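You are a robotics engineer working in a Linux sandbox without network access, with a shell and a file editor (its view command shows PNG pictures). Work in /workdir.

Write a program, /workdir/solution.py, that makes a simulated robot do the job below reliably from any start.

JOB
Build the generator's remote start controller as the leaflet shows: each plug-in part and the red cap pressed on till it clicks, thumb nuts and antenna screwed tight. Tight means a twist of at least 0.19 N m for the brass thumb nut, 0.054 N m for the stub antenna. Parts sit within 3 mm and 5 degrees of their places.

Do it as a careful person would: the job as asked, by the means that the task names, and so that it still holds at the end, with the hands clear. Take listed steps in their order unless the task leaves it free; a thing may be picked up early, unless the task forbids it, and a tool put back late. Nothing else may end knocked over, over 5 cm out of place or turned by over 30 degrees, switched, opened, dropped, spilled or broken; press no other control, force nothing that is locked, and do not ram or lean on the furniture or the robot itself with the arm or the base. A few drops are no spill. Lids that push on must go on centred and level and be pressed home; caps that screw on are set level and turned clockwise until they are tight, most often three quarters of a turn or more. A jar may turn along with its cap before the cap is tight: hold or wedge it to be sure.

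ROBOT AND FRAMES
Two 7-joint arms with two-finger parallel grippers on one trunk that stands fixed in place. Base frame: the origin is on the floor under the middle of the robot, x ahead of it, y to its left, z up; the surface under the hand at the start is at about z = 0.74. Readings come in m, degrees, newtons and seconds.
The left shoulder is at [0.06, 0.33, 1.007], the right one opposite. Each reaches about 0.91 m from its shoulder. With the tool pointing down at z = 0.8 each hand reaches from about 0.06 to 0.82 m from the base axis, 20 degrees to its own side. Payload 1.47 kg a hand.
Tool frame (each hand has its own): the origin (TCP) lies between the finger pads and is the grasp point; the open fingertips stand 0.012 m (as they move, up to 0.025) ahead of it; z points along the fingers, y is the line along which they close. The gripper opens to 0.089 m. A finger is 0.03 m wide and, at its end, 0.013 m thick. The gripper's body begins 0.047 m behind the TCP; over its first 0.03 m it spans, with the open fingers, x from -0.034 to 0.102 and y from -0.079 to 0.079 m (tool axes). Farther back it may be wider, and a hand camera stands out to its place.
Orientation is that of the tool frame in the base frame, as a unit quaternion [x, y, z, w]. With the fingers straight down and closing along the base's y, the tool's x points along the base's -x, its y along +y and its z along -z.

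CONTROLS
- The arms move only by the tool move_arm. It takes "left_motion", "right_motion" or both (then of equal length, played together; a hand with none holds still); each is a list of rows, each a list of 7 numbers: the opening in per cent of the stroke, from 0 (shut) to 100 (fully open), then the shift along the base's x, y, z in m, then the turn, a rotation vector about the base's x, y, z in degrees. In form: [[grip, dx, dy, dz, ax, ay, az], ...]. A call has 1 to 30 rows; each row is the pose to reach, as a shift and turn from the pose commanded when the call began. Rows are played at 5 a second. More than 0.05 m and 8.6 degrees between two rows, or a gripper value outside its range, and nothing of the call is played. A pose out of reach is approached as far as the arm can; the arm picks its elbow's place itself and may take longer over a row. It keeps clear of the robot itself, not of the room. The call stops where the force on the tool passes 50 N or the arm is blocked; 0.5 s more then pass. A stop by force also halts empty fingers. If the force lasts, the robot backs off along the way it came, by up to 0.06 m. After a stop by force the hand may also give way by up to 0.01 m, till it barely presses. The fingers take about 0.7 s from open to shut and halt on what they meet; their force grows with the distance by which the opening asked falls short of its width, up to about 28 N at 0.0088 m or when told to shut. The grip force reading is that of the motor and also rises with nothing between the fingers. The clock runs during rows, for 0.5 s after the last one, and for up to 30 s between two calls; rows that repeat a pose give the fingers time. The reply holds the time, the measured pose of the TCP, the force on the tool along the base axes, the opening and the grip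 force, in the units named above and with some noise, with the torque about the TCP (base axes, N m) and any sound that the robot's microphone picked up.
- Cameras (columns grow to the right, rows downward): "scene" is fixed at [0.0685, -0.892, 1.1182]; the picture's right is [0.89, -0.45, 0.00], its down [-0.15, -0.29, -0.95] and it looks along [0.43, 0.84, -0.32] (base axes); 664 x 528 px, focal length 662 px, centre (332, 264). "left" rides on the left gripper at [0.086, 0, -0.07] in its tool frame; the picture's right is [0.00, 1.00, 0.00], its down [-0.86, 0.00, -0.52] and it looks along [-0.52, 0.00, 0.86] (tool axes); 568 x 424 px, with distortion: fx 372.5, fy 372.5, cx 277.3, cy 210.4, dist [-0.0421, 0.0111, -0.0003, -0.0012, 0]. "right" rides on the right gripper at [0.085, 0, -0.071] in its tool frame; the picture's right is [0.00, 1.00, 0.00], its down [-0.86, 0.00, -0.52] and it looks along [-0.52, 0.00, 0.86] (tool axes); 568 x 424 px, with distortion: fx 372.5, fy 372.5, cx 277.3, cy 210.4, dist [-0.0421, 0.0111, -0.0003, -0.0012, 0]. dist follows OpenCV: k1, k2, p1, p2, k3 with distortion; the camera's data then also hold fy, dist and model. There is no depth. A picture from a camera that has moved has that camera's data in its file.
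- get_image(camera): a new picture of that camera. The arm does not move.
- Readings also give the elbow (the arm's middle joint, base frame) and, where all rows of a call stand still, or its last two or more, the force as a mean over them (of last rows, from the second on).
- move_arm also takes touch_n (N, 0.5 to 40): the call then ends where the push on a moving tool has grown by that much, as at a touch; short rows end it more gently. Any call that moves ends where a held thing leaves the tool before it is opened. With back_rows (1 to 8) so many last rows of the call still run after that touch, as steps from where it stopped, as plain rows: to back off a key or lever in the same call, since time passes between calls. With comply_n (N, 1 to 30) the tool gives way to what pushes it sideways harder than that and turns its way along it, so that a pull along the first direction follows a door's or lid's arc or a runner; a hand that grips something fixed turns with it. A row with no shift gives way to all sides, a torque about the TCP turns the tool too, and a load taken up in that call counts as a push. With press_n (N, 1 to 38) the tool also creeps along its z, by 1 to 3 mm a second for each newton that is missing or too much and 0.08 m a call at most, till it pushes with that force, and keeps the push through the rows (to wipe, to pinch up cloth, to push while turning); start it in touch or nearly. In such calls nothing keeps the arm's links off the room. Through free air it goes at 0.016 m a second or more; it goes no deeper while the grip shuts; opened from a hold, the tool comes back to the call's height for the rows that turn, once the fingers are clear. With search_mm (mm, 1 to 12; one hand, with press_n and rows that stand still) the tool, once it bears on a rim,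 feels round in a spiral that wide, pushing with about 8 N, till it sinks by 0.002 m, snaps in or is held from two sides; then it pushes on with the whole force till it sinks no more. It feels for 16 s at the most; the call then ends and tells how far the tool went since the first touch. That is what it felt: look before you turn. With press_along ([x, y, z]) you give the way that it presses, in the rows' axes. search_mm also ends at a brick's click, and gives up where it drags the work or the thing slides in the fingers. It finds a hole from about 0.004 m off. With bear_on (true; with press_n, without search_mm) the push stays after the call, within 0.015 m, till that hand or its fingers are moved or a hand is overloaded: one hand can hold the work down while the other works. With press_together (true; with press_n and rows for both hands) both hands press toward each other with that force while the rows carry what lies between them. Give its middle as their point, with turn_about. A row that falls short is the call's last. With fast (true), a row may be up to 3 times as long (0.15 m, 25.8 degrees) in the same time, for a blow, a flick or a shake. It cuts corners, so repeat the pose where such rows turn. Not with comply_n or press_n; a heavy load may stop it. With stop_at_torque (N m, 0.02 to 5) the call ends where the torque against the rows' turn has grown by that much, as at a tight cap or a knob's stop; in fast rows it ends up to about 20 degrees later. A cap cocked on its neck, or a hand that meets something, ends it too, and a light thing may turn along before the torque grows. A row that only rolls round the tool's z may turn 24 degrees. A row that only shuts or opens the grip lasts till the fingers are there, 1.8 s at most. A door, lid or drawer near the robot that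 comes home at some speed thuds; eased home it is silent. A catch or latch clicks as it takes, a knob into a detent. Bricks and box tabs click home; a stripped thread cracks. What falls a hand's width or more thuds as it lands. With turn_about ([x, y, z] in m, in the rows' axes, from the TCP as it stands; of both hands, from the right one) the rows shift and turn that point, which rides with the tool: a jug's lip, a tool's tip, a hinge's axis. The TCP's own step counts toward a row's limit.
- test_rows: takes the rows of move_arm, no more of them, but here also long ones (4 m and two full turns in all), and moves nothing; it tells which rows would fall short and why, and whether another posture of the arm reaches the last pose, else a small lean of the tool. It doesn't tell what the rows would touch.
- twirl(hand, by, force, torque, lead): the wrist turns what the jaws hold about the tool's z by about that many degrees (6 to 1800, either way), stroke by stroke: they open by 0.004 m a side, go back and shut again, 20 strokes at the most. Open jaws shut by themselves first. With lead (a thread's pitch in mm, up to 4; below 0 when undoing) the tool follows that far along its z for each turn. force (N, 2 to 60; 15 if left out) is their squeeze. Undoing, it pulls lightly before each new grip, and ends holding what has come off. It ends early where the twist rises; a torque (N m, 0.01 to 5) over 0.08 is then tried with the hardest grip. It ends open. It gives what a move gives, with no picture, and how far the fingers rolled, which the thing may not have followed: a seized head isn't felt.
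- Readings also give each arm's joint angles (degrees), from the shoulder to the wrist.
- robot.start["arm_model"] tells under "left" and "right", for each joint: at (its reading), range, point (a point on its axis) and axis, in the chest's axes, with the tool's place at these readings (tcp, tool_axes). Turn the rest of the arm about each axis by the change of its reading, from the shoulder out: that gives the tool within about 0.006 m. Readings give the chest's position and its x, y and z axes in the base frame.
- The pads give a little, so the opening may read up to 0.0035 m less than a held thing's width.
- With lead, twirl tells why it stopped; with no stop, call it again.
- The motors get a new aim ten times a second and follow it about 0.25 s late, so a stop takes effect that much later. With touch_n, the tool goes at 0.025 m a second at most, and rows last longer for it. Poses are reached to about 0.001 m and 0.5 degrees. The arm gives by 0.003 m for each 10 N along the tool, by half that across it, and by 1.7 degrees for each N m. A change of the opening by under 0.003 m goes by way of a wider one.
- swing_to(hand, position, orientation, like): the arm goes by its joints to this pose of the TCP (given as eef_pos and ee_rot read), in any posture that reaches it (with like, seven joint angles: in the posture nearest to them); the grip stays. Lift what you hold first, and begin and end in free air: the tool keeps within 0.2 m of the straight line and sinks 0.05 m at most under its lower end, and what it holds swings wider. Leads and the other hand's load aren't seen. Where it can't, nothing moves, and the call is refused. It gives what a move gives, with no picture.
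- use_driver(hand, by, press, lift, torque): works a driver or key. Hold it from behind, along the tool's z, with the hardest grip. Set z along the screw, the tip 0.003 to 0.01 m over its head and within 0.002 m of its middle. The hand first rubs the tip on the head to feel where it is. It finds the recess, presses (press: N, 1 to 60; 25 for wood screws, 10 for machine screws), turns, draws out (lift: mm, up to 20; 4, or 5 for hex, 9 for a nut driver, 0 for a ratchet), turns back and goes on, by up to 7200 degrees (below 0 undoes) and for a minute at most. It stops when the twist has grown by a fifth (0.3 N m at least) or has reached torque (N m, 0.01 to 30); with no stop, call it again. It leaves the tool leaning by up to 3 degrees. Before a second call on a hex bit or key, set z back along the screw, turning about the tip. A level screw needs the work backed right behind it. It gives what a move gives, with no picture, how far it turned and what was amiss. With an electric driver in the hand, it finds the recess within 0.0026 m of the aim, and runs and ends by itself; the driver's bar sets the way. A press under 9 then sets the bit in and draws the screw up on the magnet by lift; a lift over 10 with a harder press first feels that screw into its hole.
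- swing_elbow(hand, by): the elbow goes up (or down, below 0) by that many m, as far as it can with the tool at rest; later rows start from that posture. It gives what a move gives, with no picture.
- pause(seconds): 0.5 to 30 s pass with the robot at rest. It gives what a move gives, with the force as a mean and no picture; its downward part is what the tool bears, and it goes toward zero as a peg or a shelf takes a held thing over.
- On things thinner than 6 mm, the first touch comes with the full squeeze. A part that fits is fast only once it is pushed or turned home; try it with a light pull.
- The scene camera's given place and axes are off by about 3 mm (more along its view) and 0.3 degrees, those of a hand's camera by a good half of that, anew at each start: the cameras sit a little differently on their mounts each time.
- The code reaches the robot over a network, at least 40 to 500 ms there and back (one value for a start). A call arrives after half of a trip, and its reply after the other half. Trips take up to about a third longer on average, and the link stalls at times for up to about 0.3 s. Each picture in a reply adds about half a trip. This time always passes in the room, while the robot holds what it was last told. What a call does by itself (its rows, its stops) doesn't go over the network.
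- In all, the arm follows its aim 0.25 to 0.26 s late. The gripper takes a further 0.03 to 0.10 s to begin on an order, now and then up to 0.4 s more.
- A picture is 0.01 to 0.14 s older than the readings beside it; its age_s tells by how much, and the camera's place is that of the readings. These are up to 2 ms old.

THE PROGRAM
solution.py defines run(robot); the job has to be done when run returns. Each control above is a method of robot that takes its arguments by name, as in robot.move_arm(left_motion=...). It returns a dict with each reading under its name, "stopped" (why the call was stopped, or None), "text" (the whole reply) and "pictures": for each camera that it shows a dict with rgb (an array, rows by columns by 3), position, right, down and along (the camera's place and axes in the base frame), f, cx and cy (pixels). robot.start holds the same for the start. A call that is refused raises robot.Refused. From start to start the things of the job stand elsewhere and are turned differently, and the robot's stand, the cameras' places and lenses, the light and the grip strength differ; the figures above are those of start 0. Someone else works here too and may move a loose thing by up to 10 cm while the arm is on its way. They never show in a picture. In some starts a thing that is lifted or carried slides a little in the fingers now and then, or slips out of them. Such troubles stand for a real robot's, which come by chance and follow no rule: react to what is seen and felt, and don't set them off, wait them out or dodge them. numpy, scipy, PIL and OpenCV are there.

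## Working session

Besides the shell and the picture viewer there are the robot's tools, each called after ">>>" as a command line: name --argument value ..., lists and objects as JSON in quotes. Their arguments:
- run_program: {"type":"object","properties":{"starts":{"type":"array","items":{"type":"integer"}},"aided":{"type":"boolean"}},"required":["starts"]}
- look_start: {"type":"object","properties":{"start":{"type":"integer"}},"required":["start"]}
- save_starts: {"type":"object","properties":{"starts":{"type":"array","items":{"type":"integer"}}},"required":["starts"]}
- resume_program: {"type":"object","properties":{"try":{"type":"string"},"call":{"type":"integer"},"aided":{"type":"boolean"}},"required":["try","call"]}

Start 0 reads:
time_s: 0.0
left_eef_pos: [0.4044, 0.2256, 1.0467]
left_ee_rot: [0.0, 1.0, 0.0, 0.0]
left_contact_force: [-0.2, 0.6, -0.4]
left_torque: [-0.01, -0.04, -0.01]
left_finger_gap: 0.0887
left_grasp_force: 0.1
left_joint angles: [36.9, -24.4, -16.3, 126.4, -6.8, 77.2, -156.5]
left_elbow: [0.0071, 0.384, 1.2943]
right_eef_pos: [0.4407, -0.1417, 1.0662]
right_ee_rot: [0.0, 1.0, 0.0, 0.001]
right_contact_force: [-0.1, 0.2, 0.2]
right_torque: [0.0, 0.01, -0.01]
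right_finger_gap: 0.0888
right_grasp_force: 0.0
right_joint angles: [87.0, -18.9, -51.8, 111.6, -15.0, 80.6, -140.7]
right_elbow: [0.0987, -0.3955, 1.2976]
chest position: [-0.0, -0.0001, 1.0069]
chest axes: [[1.0, 0.0004, 0.0], [-0.0004, 1.0, 0.0], [0.0, 0.0, 1.0]]
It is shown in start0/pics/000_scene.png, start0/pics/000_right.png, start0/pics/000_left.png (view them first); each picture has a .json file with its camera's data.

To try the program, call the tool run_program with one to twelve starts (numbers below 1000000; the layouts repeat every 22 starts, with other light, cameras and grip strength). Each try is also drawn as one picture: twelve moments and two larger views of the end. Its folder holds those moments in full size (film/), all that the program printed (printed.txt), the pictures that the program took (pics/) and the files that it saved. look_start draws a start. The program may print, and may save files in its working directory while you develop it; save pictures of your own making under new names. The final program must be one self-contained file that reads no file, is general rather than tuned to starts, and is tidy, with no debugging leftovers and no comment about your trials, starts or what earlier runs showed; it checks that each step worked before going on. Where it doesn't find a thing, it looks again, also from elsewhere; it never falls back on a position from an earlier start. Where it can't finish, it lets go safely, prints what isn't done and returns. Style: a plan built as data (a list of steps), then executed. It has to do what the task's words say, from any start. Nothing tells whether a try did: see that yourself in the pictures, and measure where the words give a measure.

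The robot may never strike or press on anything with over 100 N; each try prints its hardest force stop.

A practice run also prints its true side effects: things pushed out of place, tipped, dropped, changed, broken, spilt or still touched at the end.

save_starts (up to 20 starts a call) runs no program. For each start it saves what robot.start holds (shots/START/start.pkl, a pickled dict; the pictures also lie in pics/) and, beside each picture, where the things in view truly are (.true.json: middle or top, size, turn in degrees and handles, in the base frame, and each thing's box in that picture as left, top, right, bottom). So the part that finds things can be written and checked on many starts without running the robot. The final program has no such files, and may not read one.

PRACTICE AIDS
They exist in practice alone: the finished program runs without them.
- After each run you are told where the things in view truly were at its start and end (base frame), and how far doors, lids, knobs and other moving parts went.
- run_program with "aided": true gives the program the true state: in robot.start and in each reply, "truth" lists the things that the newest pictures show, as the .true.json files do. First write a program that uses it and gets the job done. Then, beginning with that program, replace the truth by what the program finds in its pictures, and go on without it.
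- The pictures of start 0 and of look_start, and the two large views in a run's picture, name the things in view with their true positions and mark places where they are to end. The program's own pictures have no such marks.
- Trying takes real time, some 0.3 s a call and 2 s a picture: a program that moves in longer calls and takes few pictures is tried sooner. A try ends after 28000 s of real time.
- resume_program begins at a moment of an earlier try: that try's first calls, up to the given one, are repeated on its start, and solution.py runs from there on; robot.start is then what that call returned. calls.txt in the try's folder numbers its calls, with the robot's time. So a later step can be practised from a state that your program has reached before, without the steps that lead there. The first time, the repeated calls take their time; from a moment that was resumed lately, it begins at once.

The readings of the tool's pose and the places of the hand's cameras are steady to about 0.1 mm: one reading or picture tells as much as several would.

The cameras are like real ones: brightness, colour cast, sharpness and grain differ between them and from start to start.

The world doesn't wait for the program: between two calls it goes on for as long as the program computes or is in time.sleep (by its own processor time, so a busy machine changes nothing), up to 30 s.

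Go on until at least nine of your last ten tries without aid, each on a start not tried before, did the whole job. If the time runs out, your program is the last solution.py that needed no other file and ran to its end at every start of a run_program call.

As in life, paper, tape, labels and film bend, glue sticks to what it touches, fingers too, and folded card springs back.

```bash
cd /workdir; ls -laR . | head -50; cat start0/pics/*.json; nproc; free -g; python3 -c "import cv2, numpy, scipy; print(cv2.__version__, numpy.__version__, scipy.__version__)"
```

```text
.:
total 16
drwxr-xr-x  4 agent agent 4096 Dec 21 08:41 .
drwxr-xr-x 22 root  root  4096 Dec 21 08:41 ..
drwxr-xr-x  2 agent agent 4096 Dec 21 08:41 pics
drwxr-xr-x  3 agent agent 4096 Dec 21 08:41 start0

./pics:
total 8
drwxr-xr-x 2 agent agent 4096 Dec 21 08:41 .
drwxr-xr-x 4 agent agent 4096 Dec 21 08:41 ..

./start0:
total 12
drwxr-xr-x 3 agent agent 4096 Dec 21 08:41 .
drwxr-xr-x 4 agent agent 4096 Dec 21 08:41 ..
drwxr-xr-x 2 agent agent 4096 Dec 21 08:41 pics

./start0/pics:
total 1140
drwxr-xr-x 2 agent agent   4096 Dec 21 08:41 .
drwxr-xr-x 3 agent agent   4096 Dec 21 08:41 ..
-rw-r--r-- 1 agent agent    272 Jan  1  1970 000_left.json
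-rw-r--r-- 1 agent agent 294312 Jan  1  1970 000_left.png
-rw-r--r-- 1 agent agent    275 Jan  1  1970 000_right.json
-rw-r--r-- 1 agent agent 314792 Jan  1  1970 000_right.png
-rw-r--r-- 1 agent agent    198 Jan  1  1970 000_scene.json
-rw-r--r-- 1 agent agent 532884 Jan  1  1970 000_scene.png
{"position": [0.3184, 0.225, 1.1165], "right": [-0.0003, 1.0, 0.0006], "down": [0.8563, -0.0, 0.5166], "along": [0.5166, 0.0007, -0.8563], "f": 372.5, "cx": 277.3, "cy": 210.4, "fy": 372.5, "dist": [-0.0421, 0.0111, -0.0003, -0.0012, 0], "model": "radial", "age_s": 0.026}{"position": [0.3552, -0.1417, 1.1363], "right": [0.0003, 1.0, 0.001], "down": [0.8553, -0.0008, 0.5183], "along": [0.5183, 0.0007, -0.8553], "f": 372.5, "cx": 277.3, "cy": 210.4, "fy": 372.5, "dist": [-0.0421, 0.0111, -0.0003, -0.0012, 0], "model": "radial", "age_s": 0.042}{"position": [0.0685, -0.892, 1.1182], "right": [0.8919, -0.4522, 0.0], "down": [-0.1463, -0.2886, -0.9462], "along": [0.4279, 0.8439, -0.3235], "f": 662.1, "cx": 332.0, "cy": 264.0, "age_s": 0.101}2
               total        used        free      shared  buff/cache   available
Mem:               3           0           3           0           0           3
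Swap:              0           0           0
4.12.0 2.3.5 1.16.1
```

View /workdir/start0/pics/000_scene.png

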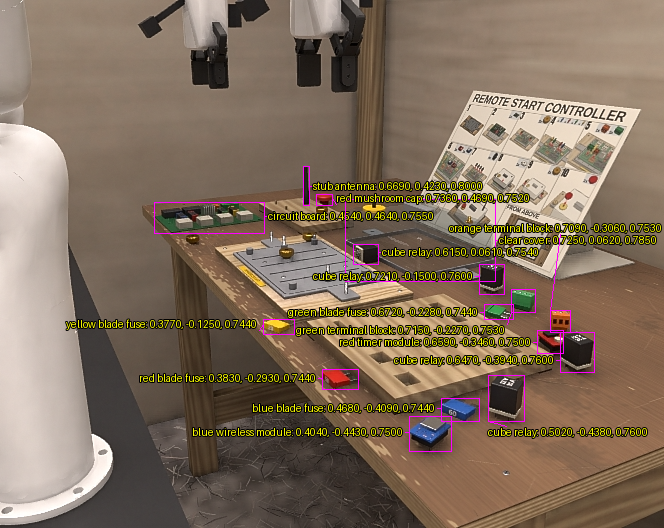

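View /workdir/start0/pics/000_right.png

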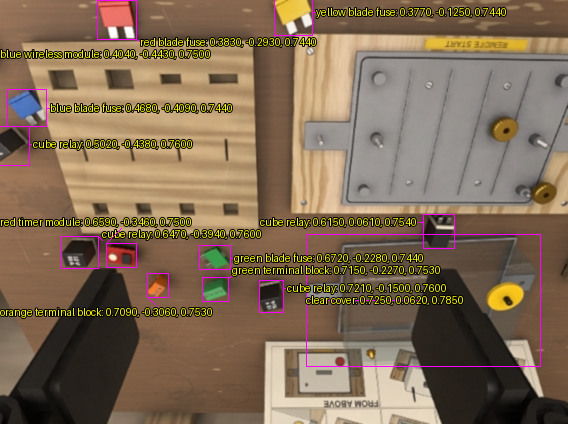

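View /workdir/start0/pics/000_left.png

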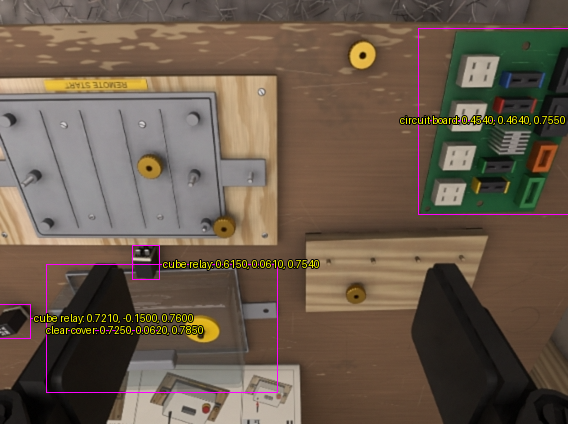

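>>> save_starts --starts '[0,1,2,3,4,5,6,7,8,9,10,11,12,13,14,15,16,17,18,19]'

```text
shots/0: start.pkl, pics/000_scene.true.json, pics/000_right.true.json, pics/000_left.true.json
shots/1: start.pkl, pics/000_scene.true.json, pics/000_right.true.json, pics/000_left.true.json
shots/2: start.pkl, pics/000_scene.true.json, pics/000_right.true.json, pics/000_left.true.json
shots/3: start.pkl, pics/000_scene.true.json, pics/000_right.true.json, pics/000_left.true.json
shots/4: start.pkl, pics/000_scene.true.json, pics/000_right.true.json, pics/000_left.true.json
shots/5: start.pkl, pics/000_scene.true.json, pics/000_right.true.json, pics/000_left.true.json
shots/6: start.pkl, pics/000_scene.true.json, pics/000_right.true.json, pics/000_left.true.json
shots/7: start.pkl, pics/000_scene.true.json, pics/000_right.true.json, pics/000_left.true.json
shots/8: start.pkl, pics/000_scene.true.json, pics/000_right.true.json, pics/000_left.true.json
shots/9: start.pkl, pics/000_scene.true.json, pics/000_right.true.json, pics/000_left.true.json
shots/10: start.pkl, pics/000_scene.true.json, pics/000_right.true.json, pics/000_left.true.json
shots/11: start.pkl, pics/000_scene.true.json, pics/000_right.true.json, pics/000_left.true.json
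shots/12: start.pkl, pics/000_scene.true.json, pics/000_right.true.json, pics/000_left.true.json
shots/13: start.pkl, pics/000_scene.true.json, pics/000_right.true.json, pics/000_left.true.json
shots/14: start.pkl, pics/000_scene.true.json, pics/000_right.true.json, pics/000_left.true.json
shots/15: start.pkl, pics/000_scene.true.json, pics/000_right.true.json, pics/000_left.true.json
shots/16: start.pkl, pics/000_scene.true.json, pics/000_right.true.json, pics/000_left.true.json
shots/17: start.pkl, pics/000_scene.true.json, pics/000_right.true.json, pics/000_left.true.json
shots/18: start.pkl, pics/000_scene.true.json, pics/000_right.true.json, pics/000_left.true.json
shots/19: start.pkl, pics/000_scene.true.json, pics/000_right.true.json, pics/000_left.true.json
```

```bash
cd /workdir; ls shots/0 shots/0/pics; cat shots/0/pics/000_scene.true.json; echo; cat shots/0/pics/000_right.true.json; echo; cat shots/0/pics/000_left.true.json; python3 -c "
import pickle
d=pickle.load(open('shots/0/start.pkl','rb'))
for k,v in d.items():
    if k=='pictures':
        for c,p in v.items(): print(c,{a:(b if a!='rgb' else b.shape) for a,b in p.items()})
    else: print(k,v)
"
```

```text
shots/0:
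pics
start.pkl

shots/0/pics:
000_left.json
000_left.png
000_left.true.json
000_right.json
000_right.png
000_right.true.json
000_scene.json
000_scene.png
000_scene.true.json
{"time_s": 0.0, "things": [{"name": "circuit board", "centre": [0.454, 0.464, 0.755], "size": [0.2, 0.14, 0.03], "yaw": -179.0, "tilt": 0, "foot_top_z": [0.74, 0.77], "box": [154, 202, 264, 233]}, {"name": "clear cover", "centre": [0.725, 0.062, 0.785], "size": [0.324, 0.169, 0.09], "yaw": -87.0, "tilt": 0, "foot_top_z": [0.74, 0.83], "box": [345, 199, 495, 281]}, {"name": "cube relay", "centre": [0.647, -0.394, 0.76], "size": [0.022, 0.028, 0.04], "yaw": -2.0, "tilt": 0, "foot_top_z": [0.74, 0.78], "box": [560, 332, 594, 372]}, {"name": "cube relay", "centre": [0.721, -0.15, 0.76], "size": [0.022, 0.028, 0.04], "yaw": -165.0, "tilt": 0, "foot_top_z": [0.74, 0.78], "box": [479, 264, 504, 294]}, {"name": "cube relay", "centre": [0.615, 0.061, 0.754], "size": [0.022, 0.028, 0.04], "yaw": 87.0, "tilt": 90, "foot_top_z": [0.74, 0.768], "box": [353, 244, 378, 264]}, {"name": "cube relay", "centre": [0.502, -0.438, 0.76], "size": [0.022, 0.028, 0.04], "yaw": 30.0, "tilt": 0, "foot_top_z": [0.74, 0.78], "box": [488, 375, 524, 421]}, {"name": "yellow blade fuse", "centre": [0.377, -0.125, 0.744], "size": [0.009, 0.03, 0.033], "yaw": -155.0, "tilt": 87, "foot_top_z": [0.738, 0.749], "box": [263, 319, 294, 334]}, {"name": "green blade fuse", "centre": [0.672, -0.228, 0.744], "size": [0.009, 0.03, 0.033], "yaw": 120.0, "tilt": 87, "foot_top_z": [0.738, 0.749], "box": [484, 304, 513, 319]}, {"name": "red blade fuse", "centre": [0.383, -0.293, 0.744], "size": [0.009, 0.03, 0.033], "yaw": -179.0, "tilt": 87, "foot_top_z": [0.738, 0.749], "box": [322, 369, 358, 389]}, {"name": "blue blade fuse", "centre": [0.468, -0.409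, 0.744], "size": [0.009, 0.03, 0.033], "yaw": -158.0, "tilt": 87, "foot_top_z": [0.738, 0.749], "box": [441, 398, 479, 421]}, {"name": "green terminal block", "centre": [0.715, -0.227, 0.753], "size": [0.03, 0.015, 0.026], "yaw": 114.0, "tilt": 0, "foot_top_z": [0.74, 0.766], "box": [511, 289, 535, 312]}, {"name": "orange terminal block", "centre": [0.709, -0.306, 0.753], "size": [0.023, 0.015, 0.026], "yaw": -39.0, "tilt": 0, "foot_top_z": [0.74, 0.766], "box": [550, 310, 570, 332]}, {"name": "blue wireless module", "centre": [0.404, -0.443, 0.75], "size": [0.036, 0.026, 0.021], "yaw": -158.0, "tilt": 0, "foot_top_z": [0.74, 0.761], "box": [409, 416, 451, 451]}, {"name": "red timer module", "centre": [0.659, -0.346, 0.75], "size": [0.036, 0.026, 0.021], "yaw": -101.0, "tilt": 0, "foot_top_z": [0.74, 0.761], "box": [537, 330, 563, 353]}, {"name": "stub antenna", "centre": [0.669, 0.423, 0.8], "size": [0.014, 0.014, 0.085], "yaw": -88.0, "tilt": 0, "foot_top_z": [0.758, 0.843], "box": [303, 166, 309, 205]}, {"name": "red mushroom cap", "centre": [0.736, 0.469, 0.752], "size": [0.038, 0.038, 0.024], "yaw": 96.0, "tilt": 0, "foot_top_z": [0.74, 0.764], "box": [316, 194, 332, 205]}]}
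{"time_s": 0.0, "things": [{"name": "circuit board", "centre": [0.454, 0.464, 0.755], "size": [0.2, 0.14, 0.03], "yaw": -179.0, "tilt": 0, "foot_top_z": [0.74, 0.77]}, {"name": "clear cover", "centre": [0.725, 0.062, 0.785], "size": [0.324, 0.169, 0.09], "yaw": -87.0, "tilt": 0, "foot_top_z": [0.74, 0.83], "box": [306, 234, 540, 366]}, {"name": "cube relay", "centre": [0.647, -0.394, 0.76], "size": [0.022, 0.028, 0.04], "yaw": -2.0, "tilt": 0, "foot_top_z": [0.74, 0.78], "box": [61, 236, 98, 268]}, {"name": "cube relay", "centre": [0.721, -0.15, 0.76], "size": [0.022, 0.028, 0.04], "yaw": -165.0, "tilt": 0, "foot_top_z": [0.74, 0.78], "box": [259, 280, 283, 312]}, {"name": "cube relay", "centre": [0.615, 0.061, 0.754], "size": [0.022, 0.028, 0.04], "yaw": 87.0, "tilt": 90, "foot_top_z": [0.74, 0.768], "box": [423, 214, 454, 248]}, {"name": "cube relay", "centre": [0.502, -0.438, 0.76], "size": [0.022, 0.028, 0.04], "yaw": 30.0, "tilt": 0, "foot_top_z": [0.74, 0.78], "box": [-19, 126, 29, 165]}, {"name": "yellow blade fuse", "centre": [0.377, -0.125, 0.744], "size": [0.009, 0.03, 0.033], "yaw": -155.0, "tilt": 87, "foot_top_z": [0.738, 0.749], "box": [274, -11, 312, 35]}, {"name": "green blade fuse", "centre": [0.672, -0.228, 0.744], "size": [0.009, 0.03, 0.033], "yaw": 120.0, "tilt": 87, "foot_top_z": [0.738, 0.749], "box": [199, 245, 230, 269]}, {"name": "red blade fuse", "centre": [0.383, -0.293, 0.744], "size": [0.009, 0.03, 0.033], "yaw": -179.0, "tilt": 87, "foot_top_z": [0.738, 0.749], "box": [97, 0, 136, 39]}, {"name": "blue blade fuse", "centre": [0.468, -0.409, 0.744], "size": [0.009, 0.03, 0.033], "yaw": -158.0, "tilt": 87, "foot_top_z": [0.738, 0.749], "box": [7, 89, 46, 126]}, {"name": "green terminal block", "centre": [0.715, -0.227, 0.753], "size": [0.03, 0.015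, 0.026], "yaw": 114.0, "tilt": 0, "foot_top_z": [0.74, 0.766], "box": [202, 277, 228, 301]}, {"name": "orange terminal block", "centre": [0.709, -0.306, 0.753], "size": [0.023, 0.015, 0.026], "yaw": -39.0, "tilt": 0, "foot_top_z": [0.74, 0.766], "box": [147, 273, 168, 297]}, {"name": "blue wireless module", "centre": [0.404, -0.443, 0.75], "size": [0.036, 0.026, 0.021], "yaw": -158.0, "tilt": 0, "foot_top_z": [0.74, 0.761], "box": [-17, 40, -7, 64]}, {"name": "red timer module", "centre": [0.659, -0.346, 0.75], "size": [0.036, 0.026, 0.021], "yaw": -101.0, "tilt": 0, "foot_top_z": [0.74, 0.761], "box": [106, 243, 136, 267]}, {"name": "stub antenna", "centre": [0.669, 0.423, 0.8], "size": [0.014, 0.014, 0.085], "yaw": -88.0, "tilt": 0, "foot_top_z": [0.758, 0.843]}, {"name": "red mushroom cap", "centre": [0.736, 0.469, 0.752], "size": [0.038, 0.038, 0.024], "yaw": 96.0, "tilt": 0, "foot_top_z": [0.74, 0.764]}]}
{"time_s": 0.0, "things": [{"name": "circuit board", "centre": [0.454, 0.464, 0.755], "size": [0.2, 0.14, 0.03], "yaw": -179.0, "tilt": 0, "foot_top_z": [0.74, 0.77], "box": [418, 28, 571, 214]}, {"name": "clear cover", "centre": [0.725, 0.062, 0.785], "size": [0.324, 0.169, 0.09], "yaw": -87.0, "tilt": 0, "foot_top_z": [0.74, 0.83], "box": [46, 264, 277, 392]}, {"name": "cube relay", "centre": [0.647, -0.394, 0.76], "size": [0.022, 0.028, 0.04], "yaw": -2.0, "tilt": 0, "foot_top_z": [0.74, 0.78]}, {"name": "cube relay", "centre": [0.721, -0.15, 0.76], "size": [0.022, 0.028, 0.04], "yaw": -165.0, "tilt": 0, "foot_top_z": [0.74, 0.78], "box": [-10, 304, 30, 338]}, {"name": "cube relay", "centre": [0.615, 0.061, 0.754], "size": [0.022, 0.028, 0.04], "yaw": 87.0, "tilt": 90, "foot_top_z": [0.74, 0.768], "box": [132, 245, 159, 279]}, {"name": "cube relay", "centre": [0.502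, -0.438, 0.76], "size": [0.022, 0.028, 0.04], "yaw": 30.0, "tilt": 0, "foot_top_z": [0.74, 0.78]}, {"name": "yellow blade fuse", "centre": [0.377, -0.125, 0.744], "size": [0.009, 0.03, 0.033], "yaw": -155.0, "tilt": 87, "foot_top_z": [0.738, 0.749]}, {"name": "green blade fuse", "centre": [0.672, -0.228, 0.744], "size": [0.009, 0.03, 0.033], "yaw": 120.0, "tilt": 87, "foot_top_z": [0.738, 0.749]}, {"name": "red blade fuse", "centre": [0.383, -0.293, 0.744], "size": [0.009, 0.03, 0.033], "yaw": -179.0, "tilt": 87, "foot_top_z": [0.738, 0.749]}, {"name": "blue blade fuse", "centre": [0.468, -0.409, 0.744], "size": [0.009, 0.03, 0.033], "yaw": -158.0, "tilt": 87, "foot_top_z": [0.738, 0.749]}, {"name": "green terminal block", "centre": [0.715, -0.227, 0.753], "size": [0.03, 0.015, 0.026], "yaw": 114.0, "tilt": 0, "foot_top_z": [0.74, 0.766]}, {"name": "orange terminal block", "centre": [0.709, -0.306, 0.753], "size": [0.023, 0.015, 0.026], "yaw": -39.0, "tilt": 0, "foot_top_z": [0.74, 0.766]}, {"name": "blue wireless module", "centre": [0.404, -0.443, 0.75], "size": [0.036, 0.026, 0.021], "yaw": -158.0, "tilt": 0, "foot_top_z": [0.74, 0.761]}, {"name": "red timer module", "centre": [0.659, -0.346, 0.75], "size": [0.036, 0.026, 0.021], "yaw": -101.0, "tilt": 0, "foot_top_z": [0.74, 0.761]}, {"name": "stub antenna", "centre": [0.669, 0.423, 0.8], "size": [0.014, 0.014, 0.085], "yaw": -88.0, "tilt": 0, "foot_top_z": [0.758, 0.843]}, {"name": "red mushroom cap", "centre": [0.736, 0.469, 0.752], "size": [0.038, 0.038, 0.024], "yaw": 96.0, "tilt": 0, "foot_top_z": [0.74, 0.764]}]}stopped None
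text time_s: 0.0
left_eef_pos: [0.4044, 0.2256, 1.0467]
left_ee_rot: [0.0, 1.0, 0.0, 0.0]
left_contact_force: [-0.2, 0.6, -0.4]
left_torque: [-0.01, -0.04, -0.01]
left_finger_gap: 0.0887
left_grasp_force: 0.1
left_joint angles: [36.9, -24.4, -16.3, 126.4, -6.8, 77.2, -156.5]
left_elbow: [0.0071, 0.384, 1.2943]
right_eef_pos: [0.4407, -0.1417, 1.0662]
right_ee_rot: [0.0, 1.0, 0.0, 0.001]
right_contact_force: [-0.1, 0.2, 0.2]
right_torque: [0.0, 0.01, -0.01]
right_finger_gap: 0.0888
right_grasp_force: 0.0
right_joint angles: [87.0, -18.9, -51.8, 111.6, -15.0, 80.6, -140.7]
right_elbow: [0.0987, -0.3955, 1.2976]
chest position: [-0.0, -0.0001, 1.0069]
chest axes: [[1.0, 0.0004, 0.0], [-0.0004, 1.0, 0.0], [0.0, 0.0, 1.0]]
time_s 0.0
left_eef_pos [0.4044, 0.2256, 1.0467]
left_ee_rot [0.0, 1.0, 0.0, 0.0]
left_contact_force [-0.2, 0.6, -0.4]
left_torque [-0.01, -0.04, -0.01]
left_finger_gap 0.0887
left_grasp_force 0.1
left_joint angles [36.9, -24.4, -16.3, 126.4, -6.8, 77.2, -156.5]
left_elbow [0.0071, 0.384, 1.2943]
right_eef_pos [0.4407, -0.1417, 1.0662]
right_ee_rot [0.0, 1.0, 0.0, 0.001]
right_contact_force [-0.1, 0.2, 0.2]
right_torque [0.0, 0.01, -0.01]
right_finger_gap 0.0888
right_grasp_force 0.0
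right_joint angles [87.0, -18.9, -51.8, 111.6, -15.0, 80.6, -140.7]
right_elbow [0.0987, -0.3955, 1.2976]
chest position [-0.0, -0.0001, 1.0069]
chest axes [[1.0, 0.0004, 0.0], [-0.0004, 1.0, 0.0], [0.0, 0.0, 1.0]]
scene {'position': array([ 0.0685, -0.892 ,  1.1182]), 'right': array([ 0.8919, -0.4522,  0.    ]), 'down': array([-0.1463, -0.2886, -0.9462]), 'along': array([ 0.4279,  0.8439, -0.3235]), 'f': 662.1, 'cx': 332.0, 'cy': 264.0, 'age_s': 0.101, 'rgb': (528, 664, 3)}
right {'position': array([ 0.3552, -0.1417,  1.1363]), 'right': array([3.e-04, 1.e+00, 1.e-03]), 'down': array([ 8.553e-01, -8.000e-04,  5.183e-01]), 'along': array([ 5.183e-01,  7.000e-04, -8.553e-01]), 'f': 372.5, 'cx': 277.3, 'cy': 210.4, 'fy': 372.5, 'dist': array([-0.0421,  0.0111, -0.0003, -0.0012,  0.    ]), 'model': 'radial', 'age_s': 0.042, 'rgb': (424, 568, 3)}
left {'position': array([0.3184, 0.225 , 1.1165]), 'right': array([-3.e-04,  1.e+00,  6.e-04]), 'down': array([ 0.8563, -0.    ,  0.5166]), 'along': array([ 5.166e-01,  7.000e-04, -8.563e-01]), 'f': 372.5, 'cx': 277.3, 'cy': 210.4, 'fy': 372.5, 'dist': array([-0.0421,  0.0111, -0.0003, -0.0012,  0.    ]), 'model': 'radial', 'age_s': 0.026, 'rgb': (424, 568, 3)}
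arm_model {'left': {'at': [36.9, -24.38, -16.35, 126.41, -6.85, 77.17, -156.51], 'range': [[-175.0, 175.0], [-116.0, 118.0], [-175.0, 175.0], [-3.0, 181.0], [-175.0, 175.0], [-95.0, 178.0], [-175.0, 175.0]], 'point': [[0.06, 0.33, 0.0], [0.06, 0.33, 0.0], [-0.0367, 0.4026, 0.2669], [0.0089, 0.3869, 0.2877], [0.3345, 0.2556, 0.2867], [0.3345, 0.2556, 0.2867], [0.4043, 0.2253, 0.1897]], 'axis': [[0.0, 0.0, -1.0], [0.6005, 0.7996, 0.0], [0.3301, -0.2479, -0.9108], [0.3712, 0.9213, -0.1162], [-0.8944, 0.3883, 0.2219], [0.3983, 0.9173, 0.0001], [-0.0001, 0.0, 1.0]], 'slides': [False, False, False, False, False, False, False], 'tcp': [0.4043, 0.2253, 0.0399], 'tool_axes': [[-1.0, -0.0003, -0.0001], [-0.0003, 1.0, 0.0], [0.0001, 0.0, -1.0]]}, 'right': {'at': [87.02, -18.9, -51.76, 111.61, -15.0, 80.59, -140.69], 'range': [[-175.0, 175.0], [-116.0, 118.0], [-175.0, 175.0], [-3.0, 181.0], [-175.0, 175.0], [-95.0, 178.0], [-175.0, 175.0]], 'point': [[0.06, -0.33, 0.0], [0.06, -0.33, 0.0], [0.0551, -0.4248, 0.2772], [0.0978, -0.3962, 0.2877], [0.3815, -0.19, 0.3061], [0.3815, -0.19, 0.3061], [0.4405, -0.1419, 0.2092]], 'axis': [[0.0, 0.0, 1.0], [-0.9986, 0.0521, 0.0], [-0.0169, -0.3235, 0.9461], [-0.5794, 0.7743, 0.2544], [0.7638, 0.6247, -0.1621], [-0.6332, 0.774, -0.001], [0.0018, 0.0002, -1.0]], 'slides': [False, False, False, False, False, False, False], 'tcp': [0.4408, -0.1419, 0.0594], 'tool_axes': [[-1.0, 0.0003, -0.0018], [0.0003, 1.0, 0.0002], [0.0018, 0.0002, -1.0]]}}
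```

>>> save_starts --starts '[20,21,22,23]'

```text
shots/20: start.pkl, pics/000_scene.true.json, pics/000_right.true.json, pics/000_left.true.json
shots/21: start.pkl, pics/000_scene.true.json, pics/000_right.true.json, pics/000_left.true.json
shots/22: start.pkl, pics/000_scene.true.json, pics/000_right.true.json, pics/000_left.true.json
shots/23: start.pkl, pics/000_scene.true.json, pics/000_right.true.json, pics/000_left.true.json
```

```bash
cd /workdir; mkdir -p v; python3 -c "
import cv2, numpy as np
for g in range(4):
    ims=[cv2.imread(f'shots/{i}/pics/000_scene.png') for i in range(g*6,g*6+6)]
    print([i.shape for i in ims])
    ims=[cv2.resize(i,(664,528)) for i in ims]
    cv2.imwrite(f'v/sc{g}.png',np.vstack([np.hstack(ims[:3]),np.hstack(ims[3:])]))
im=cv2.imread('shots/0/pics/000_scene.png')
cv2.imwrite('v/leaf.png',cv2.resize(im[80:300,410:650],None,fx=5,fy=5,interpolation=cv2.INTER_CUBIC))
"
```

```text
[(528, 664, 3), (528, 664, 3), (528, 664, 3), (528, 664, 3), (528, 664, 3), (528, 664, 3)]
[(528, 664, 3), (528, 664, 3), (528, 664, 3), (528, 664, 3), (528, 664, 3), (528, 664, 3)]
[(528, 664, 3), (528, 664, 3), (528, 664, 3), (528, 664, 3), (528, 664, 3), (528, 664, 3)]
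[(528, 664, 3), (528, 664, 3), (528, 664, 3), (528, 664, 3), (528, 664, 3), (528, 664, 3)]
```

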